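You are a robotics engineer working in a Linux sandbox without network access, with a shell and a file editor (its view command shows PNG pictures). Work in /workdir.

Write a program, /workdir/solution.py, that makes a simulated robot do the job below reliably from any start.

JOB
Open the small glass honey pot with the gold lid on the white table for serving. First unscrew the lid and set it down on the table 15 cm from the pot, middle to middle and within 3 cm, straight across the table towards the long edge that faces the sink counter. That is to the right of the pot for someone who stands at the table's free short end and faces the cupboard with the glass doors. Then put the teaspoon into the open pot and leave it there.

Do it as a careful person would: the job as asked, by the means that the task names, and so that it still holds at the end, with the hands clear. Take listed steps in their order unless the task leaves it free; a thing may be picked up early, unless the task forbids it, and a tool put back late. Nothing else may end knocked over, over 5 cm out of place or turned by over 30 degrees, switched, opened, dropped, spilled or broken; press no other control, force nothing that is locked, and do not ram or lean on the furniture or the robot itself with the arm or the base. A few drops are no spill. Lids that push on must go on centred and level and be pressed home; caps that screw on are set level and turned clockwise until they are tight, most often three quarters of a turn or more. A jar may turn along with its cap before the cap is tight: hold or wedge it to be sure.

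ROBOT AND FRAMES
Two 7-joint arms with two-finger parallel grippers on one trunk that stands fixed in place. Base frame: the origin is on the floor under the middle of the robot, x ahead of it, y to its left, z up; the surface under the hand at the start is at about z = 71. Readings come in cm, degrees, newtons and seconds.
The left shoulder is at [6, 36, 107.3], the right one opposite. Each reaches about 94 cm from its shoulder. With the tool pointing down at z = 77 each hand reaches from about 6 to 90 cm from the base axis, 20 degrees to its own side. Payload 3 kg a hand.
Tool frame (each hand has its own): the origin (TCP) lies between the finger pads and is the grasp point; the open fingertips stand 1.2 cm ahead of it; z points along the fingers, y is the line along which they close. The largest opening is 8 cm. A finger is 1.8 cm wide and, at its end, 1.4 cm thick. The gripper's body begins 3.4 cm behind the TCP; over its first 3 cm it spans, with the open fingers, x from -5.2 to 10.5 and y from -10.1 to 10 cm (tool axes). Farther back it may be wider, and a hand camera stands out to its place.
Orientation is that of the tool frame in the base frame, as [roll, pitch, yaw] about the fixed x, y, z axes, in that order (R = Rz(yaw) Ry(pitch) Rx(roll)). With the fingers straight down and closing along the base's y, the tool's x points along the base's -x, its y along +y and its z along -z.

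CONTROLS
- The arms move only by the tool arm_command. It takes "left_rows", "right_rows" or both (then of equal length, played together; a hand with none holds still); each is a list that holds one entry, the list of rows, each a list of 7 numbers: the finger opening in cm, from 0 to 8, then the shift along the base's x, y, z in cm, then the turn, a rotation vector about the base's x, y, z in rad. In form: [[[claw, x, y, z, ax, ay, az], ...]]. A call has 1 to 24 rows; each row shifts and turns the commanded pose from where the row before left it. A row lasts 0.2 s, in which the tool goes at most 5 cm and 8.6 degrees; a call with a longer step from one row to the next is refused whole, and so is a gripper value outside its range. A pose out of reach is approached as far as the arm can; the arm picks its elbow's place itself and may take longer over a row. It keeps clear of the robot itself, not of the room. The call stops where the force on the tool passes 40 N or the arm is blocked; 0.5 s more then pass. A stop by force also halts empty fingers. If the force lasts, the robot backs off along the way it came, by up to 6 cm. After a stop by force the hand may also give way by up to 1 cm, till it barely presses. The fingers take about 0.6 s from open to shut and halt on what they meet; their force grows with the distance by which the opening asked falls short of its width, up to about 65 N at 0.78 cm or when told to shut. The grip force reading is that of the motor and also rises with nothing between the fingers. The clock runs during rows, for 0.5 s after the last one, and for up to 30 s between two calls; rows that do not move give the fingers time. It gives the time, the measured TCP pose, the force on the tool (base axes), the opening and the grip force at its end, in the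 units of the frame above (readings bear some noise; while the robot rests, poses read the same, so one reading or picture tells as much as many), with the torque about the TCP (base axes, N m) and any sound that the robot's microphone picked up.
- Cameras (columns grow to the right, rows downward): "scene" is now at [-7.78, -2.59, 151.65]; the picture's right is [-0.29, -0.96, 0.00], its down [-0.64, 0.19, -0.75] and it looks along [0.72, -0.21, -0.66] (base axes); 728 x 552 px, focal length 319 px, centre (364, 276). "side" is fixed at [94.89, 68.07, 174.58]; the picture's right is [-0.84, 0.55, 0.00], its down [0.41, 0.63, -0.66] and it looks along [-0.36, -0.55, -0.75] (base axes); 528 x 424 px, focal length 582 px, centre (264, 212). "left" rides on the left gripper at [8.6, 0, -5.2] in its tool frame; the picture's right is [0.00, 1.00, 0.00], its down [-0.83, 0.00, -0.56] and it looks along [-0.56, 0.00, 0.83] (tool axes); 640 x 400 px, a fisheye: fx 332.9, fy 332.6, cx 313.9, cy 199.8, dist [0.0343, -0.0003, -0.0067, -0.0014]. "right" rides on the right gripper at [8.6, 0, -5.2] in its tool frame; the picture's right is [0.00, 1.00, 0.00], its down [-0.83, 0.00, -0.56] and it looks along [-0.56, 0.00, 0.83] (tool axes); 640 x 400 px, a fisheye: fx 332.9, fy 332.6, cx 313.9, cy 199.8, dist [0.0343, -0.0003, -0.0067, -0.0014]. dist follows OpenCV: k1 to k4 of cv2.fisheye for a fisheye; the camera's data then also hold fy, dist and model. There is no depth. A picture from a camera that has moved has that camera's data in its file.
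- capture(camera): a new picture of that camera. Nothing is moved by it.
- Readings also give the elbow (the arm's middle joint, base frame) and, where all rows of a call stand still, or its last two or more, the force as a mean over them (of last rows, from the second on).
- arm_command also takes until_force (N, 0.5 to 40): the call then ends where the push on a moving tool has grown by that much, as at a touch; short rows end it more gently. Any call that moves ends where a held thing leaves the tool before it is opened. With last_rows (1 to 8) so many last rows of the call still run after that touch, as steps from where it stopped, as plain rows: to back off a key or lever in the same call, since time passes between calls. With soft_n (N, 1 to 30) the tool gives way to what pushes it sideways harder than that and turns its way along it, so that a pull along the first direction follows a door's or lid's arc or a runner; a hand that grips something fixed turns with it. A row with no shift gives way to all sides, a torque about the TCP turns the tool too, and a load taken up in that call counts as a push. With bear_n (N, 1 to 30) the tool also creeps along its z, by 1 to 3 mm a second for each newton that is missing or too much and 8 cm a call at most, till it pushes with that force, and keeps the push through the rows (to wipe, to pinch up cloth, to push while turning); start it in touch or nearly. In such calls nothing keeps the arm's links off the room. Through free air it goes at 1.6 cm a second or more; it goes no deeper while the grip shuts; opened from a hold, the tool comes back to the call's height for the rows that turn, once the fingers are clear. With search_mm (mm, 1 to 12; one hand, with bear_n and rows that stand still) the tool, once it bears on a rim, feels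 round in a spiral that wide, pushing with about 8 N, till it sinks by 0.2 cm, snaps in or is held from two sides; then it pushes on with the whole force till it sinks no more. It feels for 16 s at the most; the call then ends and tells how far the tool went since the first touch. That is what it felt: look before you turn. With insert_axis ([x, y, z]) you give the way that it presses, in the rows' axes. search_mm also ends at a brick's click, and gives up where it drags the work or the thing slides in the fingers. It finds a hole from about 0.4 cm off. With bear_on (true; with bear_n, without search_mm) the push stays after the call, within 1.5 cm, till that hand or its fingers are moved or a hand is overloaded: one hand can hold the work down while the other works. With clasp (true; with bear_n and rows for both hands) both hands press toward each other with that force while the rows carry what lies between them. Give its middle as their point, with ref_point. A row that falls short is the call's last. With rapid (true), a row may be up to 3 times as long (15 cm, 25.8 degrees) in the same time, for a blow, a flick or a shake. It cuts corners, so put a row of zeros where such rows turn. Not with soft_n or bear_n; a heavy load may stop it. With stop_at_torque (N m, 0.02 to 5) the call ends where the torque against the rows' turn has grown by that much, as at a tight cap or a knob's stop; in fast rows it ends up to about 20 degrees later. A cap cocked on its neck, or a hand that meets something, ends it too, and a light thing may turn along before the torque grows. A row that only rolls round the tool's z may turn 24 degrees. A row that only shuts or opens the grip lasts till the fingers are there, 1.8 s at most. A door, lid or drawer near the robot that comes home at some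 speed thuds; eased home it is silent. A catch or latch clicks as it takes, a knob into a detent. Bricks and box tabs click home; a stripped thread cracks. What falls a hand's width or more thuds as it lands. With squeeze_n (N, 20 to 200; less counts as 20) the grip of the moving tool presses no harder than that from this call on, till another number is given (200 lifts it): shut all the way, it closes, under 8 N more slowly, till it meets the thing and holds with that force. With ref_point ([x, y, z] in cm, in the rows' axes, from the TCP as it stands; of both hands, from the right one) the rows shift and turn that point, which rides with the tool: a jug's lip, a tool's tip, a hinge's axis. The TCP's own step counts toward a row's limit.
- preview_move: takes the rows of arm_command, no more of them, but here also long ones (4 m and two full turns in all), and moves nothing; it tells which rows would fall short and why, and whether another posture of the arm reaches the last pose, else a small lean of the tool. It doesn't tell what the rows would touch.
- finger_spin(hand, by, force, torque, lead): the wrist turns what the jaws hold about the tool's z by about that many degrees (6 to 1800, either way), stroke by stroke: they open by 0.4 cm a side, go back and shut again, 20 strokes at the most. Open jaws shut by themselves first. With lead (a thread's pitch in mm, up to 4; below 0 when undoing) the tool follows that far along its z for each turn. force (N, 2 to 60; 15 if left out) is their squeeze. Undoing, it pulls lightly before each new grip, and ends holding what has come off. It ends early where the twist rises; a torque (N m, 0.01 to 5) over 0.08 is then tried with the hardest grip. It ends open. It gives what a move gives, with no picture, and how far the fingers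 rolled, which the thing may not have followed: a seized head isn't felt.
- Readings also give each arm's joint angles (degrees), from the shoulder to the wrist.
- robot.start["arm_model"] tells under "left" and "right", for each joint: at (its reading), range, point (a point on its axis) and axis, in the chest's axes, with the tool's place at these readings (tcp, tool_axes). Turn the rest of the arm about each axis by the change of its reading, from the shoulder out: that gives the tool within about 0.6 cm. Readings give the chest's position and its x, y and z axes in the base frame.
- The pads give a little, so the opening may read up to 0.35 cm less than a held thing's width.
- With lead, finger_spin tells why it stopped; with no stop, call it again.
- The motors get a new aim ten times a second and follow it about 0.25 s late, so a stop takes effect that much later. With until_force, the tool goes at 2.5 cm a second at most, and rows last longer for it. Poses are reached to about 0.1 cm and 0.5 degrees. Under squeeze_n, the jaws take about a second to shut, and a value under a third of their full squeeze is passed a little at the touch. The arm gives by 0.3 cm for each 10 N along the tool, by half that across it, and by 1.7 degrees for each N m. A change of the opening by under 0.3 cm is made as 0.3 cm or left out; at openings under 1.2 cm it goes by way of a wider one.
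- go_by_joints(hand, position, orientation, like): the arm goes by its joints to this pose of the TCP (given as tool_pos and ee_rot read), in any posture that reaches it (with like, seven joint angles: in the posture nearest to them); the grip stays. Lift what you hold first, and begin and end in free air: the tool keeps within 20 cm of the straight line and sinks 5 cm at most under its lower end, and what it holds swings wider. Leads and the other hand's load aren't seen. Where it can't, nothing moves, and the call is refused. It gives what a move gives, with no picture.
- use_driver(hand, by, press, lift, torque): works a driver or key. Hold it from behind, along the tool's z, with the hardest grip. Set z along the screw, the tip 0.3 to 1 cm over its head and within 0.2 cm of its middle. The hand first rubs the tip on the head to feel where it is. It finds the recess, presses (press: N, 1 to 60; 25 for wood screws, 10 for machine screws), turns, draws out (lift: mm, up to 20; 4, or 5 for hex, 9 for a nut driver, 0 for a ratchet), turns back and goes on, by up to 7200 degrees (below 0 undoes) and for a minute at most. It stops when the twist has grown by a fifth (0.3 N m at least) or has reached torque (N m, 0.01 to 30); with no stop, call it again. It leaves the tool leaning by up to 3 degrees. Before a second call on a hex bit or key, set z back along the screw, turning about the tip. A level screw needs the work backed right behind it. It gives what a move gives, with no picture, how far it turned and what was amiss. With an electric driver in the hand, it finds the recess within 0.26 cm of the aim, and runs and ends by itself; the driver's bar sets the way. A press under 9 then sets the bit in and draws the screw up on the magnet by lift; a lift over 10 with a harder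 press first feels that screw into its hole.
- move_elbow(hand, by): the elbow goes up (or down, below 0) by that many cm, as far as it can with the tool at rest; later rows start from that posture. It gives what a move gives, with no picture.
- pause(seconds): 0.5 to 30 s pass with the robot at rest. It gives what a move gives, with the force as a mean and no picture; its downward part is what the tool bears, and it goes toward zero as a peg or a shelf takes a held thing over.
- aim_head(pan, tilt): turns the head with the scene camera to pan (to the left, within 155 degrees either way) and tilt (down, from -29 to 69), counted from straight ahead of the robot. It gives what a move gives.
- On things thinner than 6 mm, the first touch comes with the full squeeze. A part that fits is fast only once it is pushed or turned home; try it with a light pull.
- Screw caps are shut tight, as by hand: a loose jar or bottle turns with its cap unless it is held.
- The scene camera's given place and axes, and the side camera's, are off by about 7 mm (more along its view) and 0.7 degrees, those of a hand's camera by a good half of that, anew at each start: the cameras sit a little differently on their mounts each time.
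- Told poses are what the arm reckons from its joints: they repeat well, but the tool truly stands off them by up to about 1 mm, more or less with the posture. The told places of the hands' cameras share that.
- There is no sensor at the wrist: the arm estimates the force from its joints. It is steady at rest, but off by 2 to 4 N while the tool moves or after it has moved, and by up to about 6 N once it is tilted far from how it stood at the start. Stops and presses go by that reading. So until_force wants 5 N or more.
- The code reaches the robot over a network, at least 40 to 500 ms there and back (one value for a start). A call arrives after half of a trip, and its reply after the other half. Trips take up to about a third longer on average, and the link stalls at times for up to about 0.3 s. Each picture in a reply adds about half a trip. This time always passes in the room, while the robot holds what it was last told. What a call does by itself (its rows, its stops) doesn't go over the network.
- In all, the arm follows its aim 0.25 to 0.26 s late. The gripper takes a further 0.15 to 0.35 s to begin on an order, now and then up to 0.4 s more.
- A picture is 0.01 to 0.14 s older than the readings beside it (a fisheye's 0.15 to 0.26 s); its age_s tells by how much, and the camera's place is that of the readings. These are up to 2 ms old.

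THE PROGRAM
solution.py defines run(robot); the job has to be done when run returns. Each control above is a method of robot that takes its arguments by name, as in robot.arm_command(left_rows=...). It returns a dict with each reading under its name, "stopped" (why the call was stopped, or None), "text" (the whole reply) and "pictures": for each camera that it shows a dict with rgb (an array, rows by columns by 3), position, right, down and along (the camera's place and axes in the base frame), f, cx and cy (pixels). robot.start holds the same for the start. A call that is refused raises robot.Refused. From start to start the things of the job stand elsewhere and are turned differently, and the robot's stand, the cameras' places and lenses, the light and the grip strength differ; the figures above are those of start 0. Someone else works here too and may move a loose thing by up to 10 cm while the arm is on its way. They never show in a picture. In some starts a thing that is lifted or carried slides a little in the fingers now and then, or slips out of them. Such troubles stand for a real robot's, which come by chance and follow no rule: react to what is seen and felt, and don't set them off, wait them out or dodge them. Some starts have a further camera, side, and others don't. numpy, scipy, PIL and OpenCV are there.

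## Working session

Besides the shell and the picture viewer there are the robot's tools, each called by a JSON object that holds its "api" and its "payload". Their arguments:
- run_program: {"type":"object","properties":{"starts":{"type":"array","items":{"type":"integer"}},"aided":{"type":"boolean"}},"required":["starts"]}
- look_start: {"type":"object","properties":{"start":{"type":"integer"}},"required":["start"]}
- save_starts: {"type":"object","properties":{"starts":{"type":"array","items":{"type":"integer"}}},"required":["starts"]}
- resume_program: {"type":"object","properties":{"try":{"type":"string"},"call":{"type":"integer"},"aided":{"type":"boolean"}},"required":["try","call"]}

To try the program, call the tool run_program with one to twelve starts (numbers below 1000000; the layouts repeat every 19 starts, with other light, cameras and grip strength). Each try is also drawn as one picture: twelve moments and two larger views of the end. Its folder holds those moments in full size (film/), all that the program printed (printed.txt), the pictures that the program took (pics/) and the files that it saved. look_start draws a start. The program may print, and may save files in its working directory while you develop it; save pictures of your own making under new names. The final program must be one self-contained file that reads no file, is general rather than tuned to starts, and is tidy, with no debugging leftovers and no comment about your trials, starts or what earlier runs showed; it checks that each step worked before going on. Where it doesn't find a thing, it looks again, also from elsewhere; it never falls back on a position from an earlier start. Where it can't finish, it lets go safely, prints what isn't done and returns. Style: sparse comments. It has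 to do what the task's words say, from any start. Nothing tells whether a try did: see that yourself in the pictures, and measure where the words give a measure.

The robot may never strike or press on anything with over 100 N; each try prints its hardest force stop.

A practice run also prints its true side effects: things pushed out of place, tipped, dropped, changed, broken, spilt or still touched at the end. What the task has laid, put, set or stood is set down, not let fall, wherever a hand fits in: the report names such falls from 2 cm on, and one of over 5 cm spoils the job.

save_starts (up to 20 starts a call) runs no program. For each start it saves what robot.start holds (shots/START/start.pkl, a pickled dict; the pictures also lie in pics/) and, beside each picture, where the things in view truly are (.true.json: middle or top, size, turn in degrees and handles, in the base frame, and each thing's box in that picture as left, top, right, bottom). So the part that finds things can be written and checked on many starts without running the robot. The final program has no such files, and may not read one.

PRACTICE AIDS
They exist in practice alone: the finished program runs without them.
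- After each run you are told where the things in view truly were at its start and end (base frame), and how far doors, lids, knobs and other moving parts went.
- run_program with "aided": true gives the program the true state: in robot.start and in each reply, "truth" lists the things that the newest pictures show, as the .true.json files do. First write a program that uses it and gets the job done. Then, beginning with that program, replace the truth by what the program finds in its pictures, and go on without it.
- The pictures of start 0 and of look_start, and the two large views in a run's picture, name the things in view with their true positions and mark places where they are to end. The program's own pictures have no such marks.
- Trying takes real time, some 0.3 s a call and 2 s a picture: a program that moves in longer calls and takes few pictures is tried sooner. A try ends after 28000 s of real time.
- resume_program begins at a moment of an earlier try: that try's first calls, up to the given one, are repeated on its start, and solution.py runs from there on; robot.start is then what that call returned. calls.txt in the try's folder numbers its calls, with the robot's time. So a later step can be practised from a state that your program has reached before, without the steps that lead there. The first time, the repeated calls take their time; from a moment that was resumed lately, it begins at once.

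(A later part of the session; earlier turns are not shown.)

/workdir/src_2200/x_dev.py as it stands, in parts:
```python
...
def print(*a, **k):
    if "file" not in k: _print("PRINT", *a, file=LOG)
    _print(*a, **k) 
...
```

```bash
cd /workdir; python - <<'E'
L=[l.split() for l in open('runs/044_start9017/calls.txt')]
t0=0;out=[]
for l in L:
    t=float(l[1]); out.append(f"{l[0]}:{l[3][:3]}({t-t0:.1f})"); t0=t
print(' '.join(out))
E
sed -n 165,185p runs/045_start9017/log.txt | cut -c1-200
```

```text
1:go_(1.6) 2:go_(2.1) 3:go_(2.4) 4:arm(1.5) 5:go_(2.4) 6:arm(1.5) 7:aim(1.3) 8:cap(0.1) 9:cap(0.2) 10:cap(0.1) 11:go_(6.4) 12:go_(2.0) 13:pre(0.1) 14:arm(1.7) 15:cap(0.1) 16:arm(1.9) 17:arm(2.0) 18:go_(2.6) 19:go_(3.3) 20:pre(0.1) 21:arm(1.2) 22:cap(0.1) 23:arm(1.3) 24:arm(1.1) 25:go_(3.2) 26:go_(3.0) 27:pre(0.1) 28:arm(1.7) 29:cap(0.1) 30:arm(1.9) 31:cap(0.1) 32:arm(1.0) 33:cap(0.1) 34:arm(2.9) 35:arm(1.7) 36:go_(2.9) 37:pre(0.1) 38:arm(1.3) 39:arm(1.6) 40:cap(0.1) 41:arm(1.0) 42:arm(1.5) 43:arm(1.8) 44:arm(4.0) 45:arm(1.4) 46:arm(1.2) 47:arm(2.8) 48:arm(2.3) 49:arm(2.1) 50:arm(3.2) 51:arm(1.4) 52:arm(1.2) 53:arm(1.2) 54:arm(2.2) 55:arm(1.7) 56:arm(3.0) 57:arm(1.4) 58:arm(1.2) 59:arm(1.2) 60:arm(2.3) 61:arm(1.8) 62:arm(3.2) 63:arm(1.4) 64:arm(1.2) 65:arm(1.3) 66:arm(2.2) 67:arm(1.9) 68:arm(3.0) 69:arm(1.4) 70:arm(1.3) 71:arm(0.7) 72:arm(2.4) 73:arm(2.0) 74:arm(3.2) 75:arm(2.0) 76:arm(1.1) 77:arm(2.0) 78:go_(3.3) 79:arm(1.2) 80:arm(1.8) 81:arm(2.0) 82:go_(3.1) 83:go_(3.8) 84:pre(0.1) 85:arm(1.0) 86:arm(1.0) 87:cap(0.1) 88:arm(1.6) 89:arm(1.1) 90:go_(3.8) 91:go_(2.5) 92:pre(0.0) 93:arm(1.6) 94:cap(0.1) 95:arm(2.3) 96:arm(1.6) 97:go_(1.3) 98:pre(0.1) 99:arm(1.4) 100:arm(2.2) 101:cap(0.1) 102:arm(1.3) 103:cap(0.1) 104:arm(0.9) 105:arm(3.6) 106:arm(1.1) 107:arm(1.0) 108:arm(0.8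) 109:arm(1.8) 110:arm(1.2) 111:arm(1.0) 112:arm(1.6) 113:go_(2.8) 114:go_(3.4) 115:pre(0.0) 116:arm(1.0) 117:cap(0.1) 118:arm(1.4) 119:arm(1.1) 120:go_(3.3) 121:go_(3.2) 122:pre(0.1) 123:arm(1.8) 124:arm(1.6) 125:cap(0.1) 126:arm(1.7) 127:arm(2.0) 128:go_(1.4) 129:pre(0.1) 130:arm(1.6) 131:cap(0.1) 132:arm(2.6) 133:arm(1.8) 134:go_(4.1) 135:pre(0.0) 136:arm(1.4) 137:arm(2.1) 138:cap(0.1) 139:arm(1.4) 140:cap(0.1) 141:arm(0.9) 142:arm(3.6) 143:arm(1.2) 144:arm(1.0) 145:arm(0.8) 146:arm(2.0) 147:arm(1.2) 148:arm(1.0) 149:arm(1.4) 150:go_(2.9) 151:go_(3.6) 152:pre(0.1) 153:arm(1.0) 154:cap(0.0) 155:arm(1.3) 156:arm(1.0) 157:go_(3.6) 158:go_(2.8) 159:pre(0.0) 160:arm(1.4) 161:arm(1.6) 162:cap(0.1) 163:arm(1.7) 164:arm(1.6) 165:go_(1.3) 166:pre(0.1) 167:arm(1.2) 168:cap(0.1) 169:arm(1.8) 170:arm(1.6) 171:go_(3.2) 172:go_(3.3) 173:pre(0.0) 174:arm(1.2) 175:cap(0.1) 176:arm(1.9) 177:arm(1.3) 178:go_(3.4) 179:go_(2.4) 180:go_(2.5) 181:aim(1.1) 182:cap(0.1) 183:cap(0.1) 184:cap(0.1) 185:go_(5.6) 186:go_(3.9) 187:pre(0.1) 188:arm(1.2) 189:cap(0.0) 190:arm(7.7) 191:arm(1.4) 192:go_(1.9) 193:pre(0.1) 194:arm(1.4) 195:arm(2.0) 196:cap(0.0) 197:arm(1.5) 198:cap(0.1) 199:arm(1.0) 200:arm(3.5) 201:arm(1.3) 202:arm(1.0) 203:arm(1.0) 204:arm(1.7) 205:arm(0.8) 206:arm(3.1) 207:arm(1.0) 208:arm(1.0) 209:arm(2.0) 210:go_(2.7) 211:go_(4.6) 212:pre(0.1) 213:arm(1.0) 214:cap(0.1) 215:arm(1.4) 216:arm(1.0) 217:go_(3.8) 218:go_(3.8) 219:pre(0.0) 220:arm(2.0) 221:arm(1.2) 222:cap(0.1) 223:arm(7.8) 224:arm(1.4) 225:go_(3.0) 226:go_(3.1) 227:pre(0.0) 228:arm(1.4) 229:arm(2.0) 230:cap(0.1) 231:arm(1.4) 232:cap(0.1) 233:arm(0.9) 234:arm(3.3) 235:arm(1.2) 236:arm(1.0) 237:arm(0.8) 238:arm(1.2) 239:arm(0.8) 240:arm(3.8) 241:arm(1.2) 242:arm(1.0) 243:arm(2.0) 244:go_(1.9) 245:pre(0.0) 246:arm(1.6) 247:arm(1.0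) 248:cap(0.1) 249:arm(1.4) 250:arm(1.2) 251:go_(3.8) 252:go_(2.9) 253:pre(0.1) 254:arm(1.2) 255:cap(0.1) 256:arm(2.7) 257:arm(1.4) 258:go_(2.9) 259:pre(0.1) 260:arm(1.5) 261:arm(2.0) 262:cap(0.1) 263:arm(1.1) 264:cap(0.1) 265:arm(0.9) 266:arm(3.4) 267:arm(1.2) 268:arm(1.0) 269:arm(0.8) 270:arm(2.0) 271:arm(2.0) 272:cap(0.0) 273:arm(1.2) 274:arm(2.4) 275:cap(0.1) 276:arm(3.3) 277:arm(1.0) 278:arm(1.0) 279:arm(1.9) 280:go_(3.2) 281:go_(3.8) 282:pre(0.2) 283:arm(1.0) 284:cap(0.1) 285:arm(1.4) 286:arm(0.9) 287:go_(4.0) 288:go_(2.2) 289:pre(0.1) 290:arm(1.4) 291:arm(0.9) 292:cap(0.1) 293:arm(1.1) 294:arm(1.1) 295:go_(2.9) 296:pre(0.1) 297:arm(1.0) 298:cap(0.1) 299:arm(1.1) 300:arm(1.1) 301:go_(2.8)
    121 197s go_by left n [ 71.73  18.07 101.05 428.96  35.2 ] w 7.99 F [-1.   0.5  0.3] q [ 32.  28. -10.  92. -34.  66. -73.]
    122 197s previ left n10 
begin (0.0s) -> left cost 1.6 0 [[83.0, 20.9, 81.5, 69.0, 35.0], [83.0, 20.9, 72.5, 69.0, 35.0], [83.0, 20.9, 75.5, 69.0, 35.0], [83.0, 20.9, 75.5, 69.0, 35.0], [82.1, 18.4, 90.0, 76.5, -10.0], [74.8,
    123 198s arm_c left n1 [ 71.73  18.07 101.04  69.06  35.1 ] w 2.59 F [-1.   0.5  0.2] q [ 32.  28. -10.  92. -34.  66. -73.]
    124 200s arm_c left n8 [82.91 20.97 81.5  69.12 35.1 ] w 2.59 F [-1.5  0.8 -0.5] q [ 23.  65. -10.  58. -31.  60. -75.]
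    125 200s captu left
spoon_near (0.1s) -> ((array([84.31, 24.62, 67.  ]), np.float64(0.5369774722609156)), array([84.2, 24.7, 71.7, 68. ,  5. ]))
    126 202s arm_c left n3 [82.74 20.93 75.49 66.83 34.7 ] w 2.59 F [-1.4  0.  -0.5] q [ 23.  71. -10.  56. -32.  55. -74.]
    127 202s captu left
spoon_near (0.1s) -> ((array([84.41, 24.92, 68.  ]), np.float64(0.6180327584555921)), array([84.2, 24.7, 71.7, 68. ,  5. ]))
    128 203s arm_c left n1 [82.9  21.16 73.82 68.06 35.2 ] w 2.59 F [-0.6  1.2 -0.4] q [ 22.  75. -10.  52. -31.  57. -74.]
    129 207s arm_c left n17 [82.96 21.04 72.54 68.   35.1 ] w 2.59 F [-0.2  0.8  0.6] q [ 22.  77. -10.  49. -31.  57. -74.] STOP stopped in row 16 (left hand): the force on the tool changed by as muc
    130 208s arm_c left n1 [82.96 21.04 72.56 68.   35.2 ] w 0.68 F [0.4 0.6 0.7] q [ 22.  77. -10.  49. -31.  57. -74.]
    131 209s arm_c left n2 [82.87 21.28 75.44 68.   34.7 ] w 0.72 F [ 0.   0.7 -1.3] q [ 22.  72. -10.  55. -31.  56. -74.]
    132 210s arm_c left n1 [82.96 20.9  75.51 68.96 35.2 ] w 0.68 F [-1.4  0.4 -1.3] q [ 23.  73. -10.  52. -31.  59. -74.]
    133 213s arm_c left n7 [ 82.15  18.36  89.95  76.62 -10.2 ] w 0.68 F [-0.3 -0.1 -0.5] q [  3.  57.  15.  57.  -2.  67. -92.]
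    134 215s arm_c left n9 [ 74.81  -4.73  94.01  84.29 -54.8 ] w 0.68 F [-0.4 -0.2  0. ] q [ -4.  58.  40.  73.  28.  47. -96.]
    135 215s captu left
spoon_held (0.4s) -> (array([-0.35, 17.  ]), np.float64(0.6236973936240754))
    136 217s arm_c left n3 [ 74.83  -4.83  93.4   83.76 -38.  ] w 0.68 F [ 0.2  0.  -0.3] q [  6.  54.  30.  69.  16.  50. -84.]
    137 219s arm_c left n9 [ 74.8   -4.78  89.19  83.7  -38.1 ] w 0.68 F [-0.9 -0.7 -0.5] q [  6.  58.  30.  69.  16.  48. -86.]
```

```bash
cd /workdir; cat > solution.py <<'E'
def run(robot):
    print(robot.start["text"][:700])
E
```

```text
(no output)
```

{"api": "resume_program", "payload": {"try": "044_start9017", "call": 200}}

```text
start 9017: the program ran to its end; ended at 315 s after 0 calls; force stops 0; side effects: none; picture: runs/046_start9017/film.png
truly, at the start (base frame, cm): honey jar middle [74.8, -5.4, 75.8], turned -135.0 degrees; lid middle [74.8, -5.4, 80.2], turned -135.0 degrees; work table top [126.2, -39.2, 71.0], turned -135.0 degrees; teaspoon middle [82.6, 31.0, 71.7], turned 70.0 degrees; honey jar top [74.8, -5.4, 71.4], turned -135.0 degrees
truly, at the end (base frame, cm): honey jar middle [74.8, -5.4, 75.8], turned -135.0 degrees; lid middle [64.2, -15.9, 71.7], turned 169.0 degrees; work table top [126.2, -39.2, 71.0], turned -135.0 degrees; teaspoon middle [71.3, 1.8, 71.7], turned 75.0 degrees; honey jar top [74.8, -5.4, 71.4], turned -135.0 degrees; plastic cup middle [96.4, -24.3, 76.0], turned -95.0 degrees; funnel middle [110.5, 5.4, 77.2], turned -45.0 degrees; plastic cup middle [90.7, -32.7, 76.0], turned -135.0 degrees; tumbler middle [110.5, -8.7, 75.6], turned -135.0 degrees; plastic cup middle [105.6, -19.3, 76.0], turned -55.0 degrees
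clock: 315.0
left_tool_pos: [71.67, 2.82, 72.46]
left_ee_rot: [180.0, -47.9, -119.1]
left_contact_force: [-0.3, -0.4, 0.1]
left_wrist_torque: [0.24, 0.21, 0.37]
left_gripper_width: 3.24
left_gripper_force: 0.2
left_joint angles: [17.2, 75.7, -1.3, 51.9, 50.3, 74.2, 53.3]
left_elbow: [37.3, 26.5, 107.12]
right_tool_pos: [40.09, -43.95, 105.99]
right_ee_rot: [-179.9, 0.1, -179.9]
right_contact_force: [0.3, 2.0, 2.5]
right_wrist_torque: [-0.25, -0.03, 0.15]
right_gripper_width: 7.96
right_gripper_force: 0.0
right_joint angles: [-6.1, -35.5, -6.6, 153.9, -4.4, 61.3, -9.5]
right_elbow: [-5.69, -35.71, 137.81]
left joints allow a turn about the tool's z of: [270.0, -60.0]
chest position: [-0.01, 0
```

```bash
cd /workdir; cat > solution.py <<'E'
def run(robot):
    s = robot.start
    print(s["stopped"], {k: s[k] for k in s if "pos" in k or "contact" in k})
E
```

```text
(no output)
```

{"api": "resume_program", "payload": {"try": "044_start9017", "call": 240}}

```text
start 9017: the program ran to its end; ended at 383 s after 0 calls; force stops 1, the hardest at 40 N; side effects: teaspoon is still touched; picture: runs/047_start9017/film.png
truly, at the start (base frame, cm): honey jar middle [74.8, -5.4, 75.8], turned -135.0 degrees; lid middle [74.8, -5.4, 80.2], turned -135.0 degrees; work table top [126.2, -39.2, 71.0], turned -135.0 degrees; teaspoon middle [82.6, 31.0, 71.7], turned 70.0 degrees; honey jar top [74.8, -5.4, 71.4], turned -135.0 degrees
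truly, at the end (base frame, cm): honey jar middle [74.8, -5.4, 75.8], turned -135.0 degrees; lid middle [64.2, -15.9, 71.7], turned 169.0 degrees; work table top [126.2, -39.2, 71.0], turned -135.0 degrees; teaspoon middle [65.3, 9.6, 71.7], turned 64.0 degrees; honey jar top [74.8, -5.4, 71.4], turned -135.0 degrees
stopped in row 16 (right hand): the force on the tool changed by as much as was asked; the commanded pose now lies on the row's line, as far along as the tool got {'left_tool_pos': [39.95, 44.02, 106.0], 'left_contact_force': [-0.6, 0.5, -0.4], 'right_tool_pos': [64.31, 7.72, 72.24], 'right_contact_force': [-2.6, -1.2, 1.4], 'chest position': [-0.01, 0.01, 107.28]}
```

{"api": "resume_program", "payload": {"try": "044_start9017", "call": 206}}

```text
start 9017: the program ran to its end; ended at 324 s after 0 calls; force stops 1, the hardest at 40 N; side effects: none; picture: runs/048_start9017/film.png
truly, at the start (base frame, cm): honey jar middle [74.8, -5.4, 75.8], turned -135.0 degrees; lid middle [74.8, -5.4, 80.2], turned -135.0 degrees; work table top [126.2, -39.2, 71.0], turned -135.0 degrees; teaspoon middle [82.6, 31.0, 71.7], turned 70.0 degrees; honey jar top [74.8, -5.4, 71.4], turned -135.0 degrees
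truly, at the end (base frame, cm): honey jar middle [74.8, -5.4, 75.8], turned -135.0 degrees; lid middle [64.2, -15.9, 71.7], turned 169.0 degrees; work table top [126.2, -39.2, 71.0], turned -135.0 degrees; teaspoon middle [70.1, 1.6, 71.7], turned 72.0 degrees; honey jar top [74.8, -5.4, 71.4], turned -135.0 degrees; funnel middle [110.5, 5.4, 77.2], turned -45.0 degrees; plastic cup middle [96.4, -24.3, 76.0], turned -95.0 degrees
stopped in row 14 (left hand): the force on the tool changed by as much as was asked; the commanded pose now lies on the row's line, as far along as the tool got {'left_tool_pos': [68.08, 6.76, 72.47], 'left_contact_force': [1.4, -0.8, -0.6], 'right_tool_pos': [40.09, -43.95, 105.99], 'right_contact_force': [0.1, 0.3, 1.3], 'chest position': [-0.01, 0.01, 107.28]}
```

{"api": "resume_program", "payload": {"try": "044_start9017", "call": 234}}

```text
start 9017: the program ran to its end; ended at 374 s after 0 calls; force stops 0; side effects: none; picture: runs/049_start9017/film.png
truly, at the start (base frame, cm): honey jar middle [74.8, -5.4, 75.8], turned -135.0 degrees; lid middle [74.8, -5.4, 80.2], turned -135.0 degrees; work table top [126.2, -39.2, 71.0], turned -135.0 degrees; teaspoon middle [82.6, 31.0, 71.7], turned 70.0 degrees; honey jar top [74.8, -5.4, 71.4], turned -135.0 degrees
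truly, at the end (base frame, cm): honey jar middle [74.8, -5.4, 75.8], turned -135.0 degrees; lid middle [64.2, -15.9, 71.7], turned 169.0 degrees; work table top [126.2, -39.2, 71.0], turned -135.0 degrees; teaspoon middle [70.5, 1.3, 71.7], turned 68.0 degrees; honey jar top [74.8, -5.4, 71.4], turned -135.0 degrees; plastic cup middle [96.4, -24.3, 76.0], turned -95.0 degrees
stopped in row 15 (right hand): the force on the tool changed by as much as was asked; the commanded pose now lies on the row's line, as far along as the tool got {'left_tool_pos': [40.0, 43.95, 105.95], 'left_contact_force': [-0.9, 0.4, -1.0], 'right_tool_pos': [64.41, 6.96, 72.21], 'right_contact_force': [0.8, 0.0, 1.6], 'chest position': [-0.01, 0.01, 107.28]}
```

{"api": "resume_program", "payload": {"try": "044_start9017", "call": 205}}

```text
start 9017: the program ran to its end; ended at 321 s after 0 calls; force stops 1, the hardest at 40 N; side effects: teaspoon is still touched; picture: runs/050_start9017/film.png
truly, at the start (base frame, cm): honey jar middle [74.8, -5.4, 75.8], turned -135.0 degrees; lid middle [74.8, -5.4, 80.2], turned -135.0 degrees; work table top [126.2, -39.2, 71.0], turned -135.0 degrees; teaspoon middle [82.6, 31.0, 71.7], turned 70.0 degrees; honey jar top [74.8, -5.4, 71.4], turned -135.0 degrees
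truly, at the end (base frame, cm): honey jar middle [74.8, -5.4, 75.8], turned -135.0 degrees; lid middle [64.2, -15.9, 71.7], turned 169.0 degrees; work table top [126.2, -39.2, 71.0], turned -135.0 degrees; teaspoon middle [64.8, 9.0, 73.4], turned 69.0 degrees; honey jar top [74.8, -5.4, 71.4], turned -135.0 degrees; funnel middle [110.5, 5.4, 77.2], turned -45.0 degrees
None {'left_tool_pos': [65.55, 9.88, 73.74], 'left_contact_force': [0.1, -1.2, -0.4], 'right_tool_pos': [40.09, -43.95, 105.99], 'right_contact_force': [-0.7, 1.6, 1.1], 'chest position': [-0.01, 0.01, 107.28]}
```

```bash
cd /workdir; cp solution_clean_2300.py solution.py; md5sum solution.py
```

```text
0b201e4da6917ceb7189f4fd1b5e1514  solution.py
```

View /workdir/runs/048_start9017/film.png

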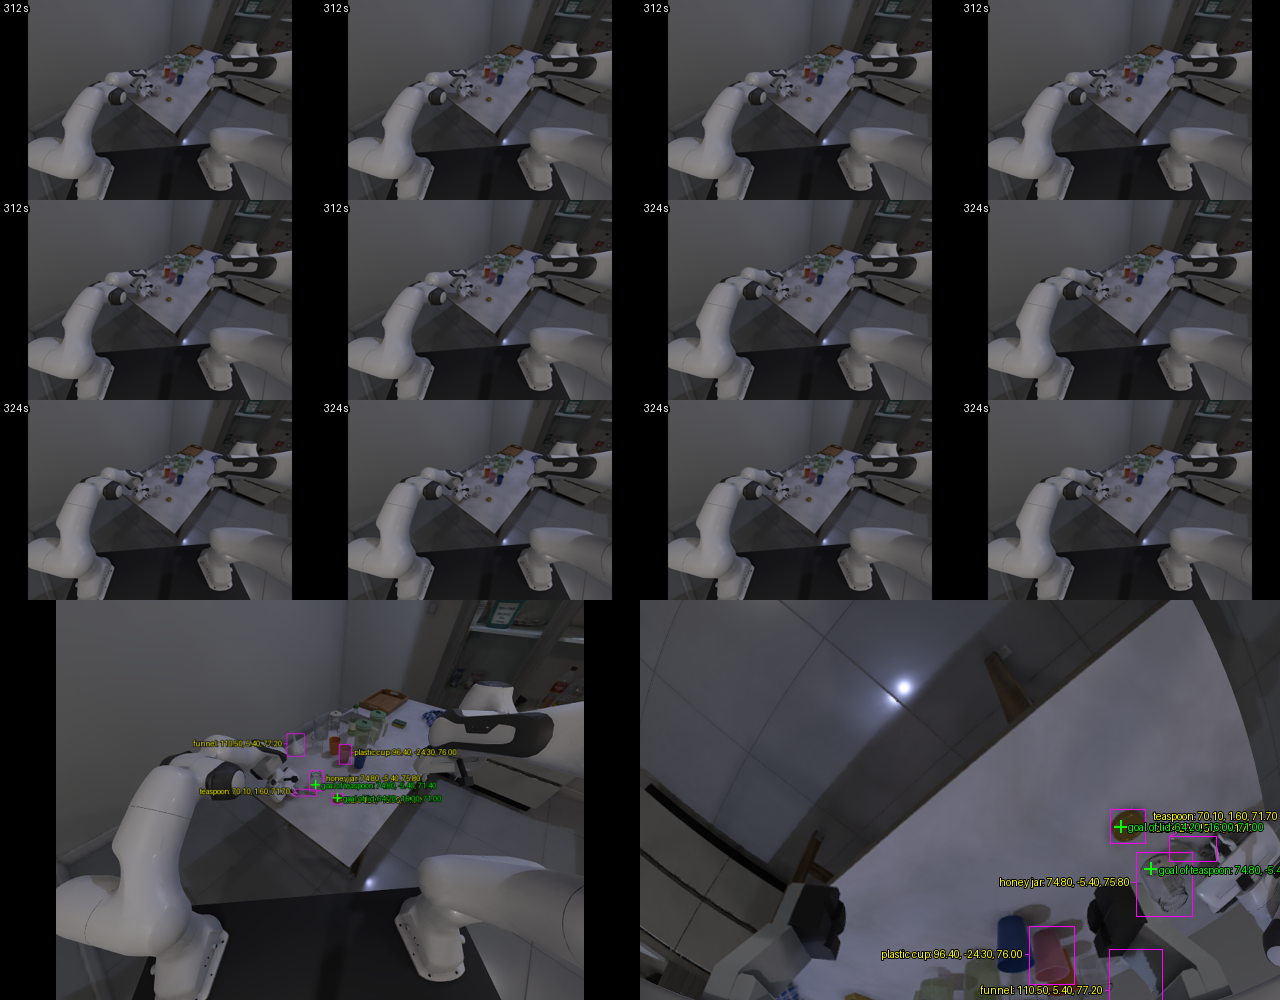

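```bash
cd /workdir; cat > solution.py <<'E'
def run(robot):
    s = robot.start
    print(s["stopped"], {k: s[k] for k in s if k.startswith("left_") and "joint" not in k})
    robot.capture(camera="left")
E
```

```text
(no output)
```

{"api": "resume_program", "payload": {"try": "044_start9017", "call": 201}}

```text
start 9017: the program ran to its end; ended at 316 s after 1 calls; force stops 1, the hardest at 40 N; side effects: teaspoon is still touched; picture: runs/051_start9017/film.png
truly, at the start (base frame, cm): honey jar middle [74.8, -5.4, 75.8], turned -135.0 degrees; lid middle [74.8, -5.4, 80.2], turned -135.0 degrees; work table top [126.2, -39.2, 71.0], turned -135.0 degrees; teaspoon middle [82.6, 31.0, 71.7], turned 70.0 degrees; honey jar top [74.8, -5.4, 71.4], turned -135.0 degrees
truly, at the end (base frame, cm): honey jar middle [74.8, -5.4, 75.8], turned -135.0 degrees; lid middle [64.2, -15.9, 71.7], turned 169.0 degrees; work table top [126.2, -39.2, 71.0], turned -135.0 degrees; teaspoon middle [71.0, 2.0, 72.3], turned 70.0 degrees; honey jar top [74.8, -5.4, 71.4], turned -135.0 degrees; plastic cup middle [96.4, -24.3, 76.0], turned -95.0 degrees; funnel middle [110.5, 5.4, 77.2], turned -45.0 degrees; plastic cup middle [90.7, -32.7, 76.0], turned -135.0 degrees; tumbler middle [110.5, -8.7, 75.6], turned -135.0 degrees; plastic cup middle [105.6, -19.3, 76.0], turned -55.0 degrees
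stopped in row 1 (left hand): the force on the tool passed its limit at 40 N (the readings are from after the stop); the commanded pose is now the measured one {'left_tool_pos': [71.73, 2.84, 72.59], 'left_ee_rot': [180.0, -47.7, -119.2], 'left_contact_force': [0.2, -0.3, 4.0], 'left_mean force': [-0.44, 0.07, 1.65], 'left_wrist_torque': [0.33, 0.09, 0.5], 'left_gripper_width': 0.22, 'left_gripper_force': 68.6, 'left_elbow': [37.2, 26.49, 107.2]}
```

```bash
cd /workdir; cp solution_clean_2300.py solution.py; md5sum solution.py; ls runs/051_start9017/pics
```

```text
0b201e4da6917ceb7189f4fd1b5e1514  solution.py
238_left.json
238_left.png
```

```bash
cd /workdir; md5sum solution.py runs/044_start9026/solution.py; grep -n -E "open\(|pickle|truth|import os" solution.py; python -c "import solution; print(solution.run)"; cat runs/04[34]_*/printed.txt | sed 's/row [0-9]* ([a-z]* hand)/row/' | cut -c1-80 | sort | uniq -c; grep -l -E "left the tool|lost its hold" runs/04[34]_*/printed.txt | wc -l
```

```text
0b201e4da6917ceb7189f4fd1b5e1514  solution.py
0b201e4da6917ceb7189f4fd1b5e1514  runs/044_start9026/solution.py
<function run at 0x7efeed0f79c0>
     24 Done.
      8 Looking again: stopped in row: the held thing left the tool; the commanded pose 
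      1 Looking again: the right hand has lost its hold
      1 Looking again: the teaspoon is not in the jaws as it should be
      6 Looking again: the teaspoon is not where it lay
5
```

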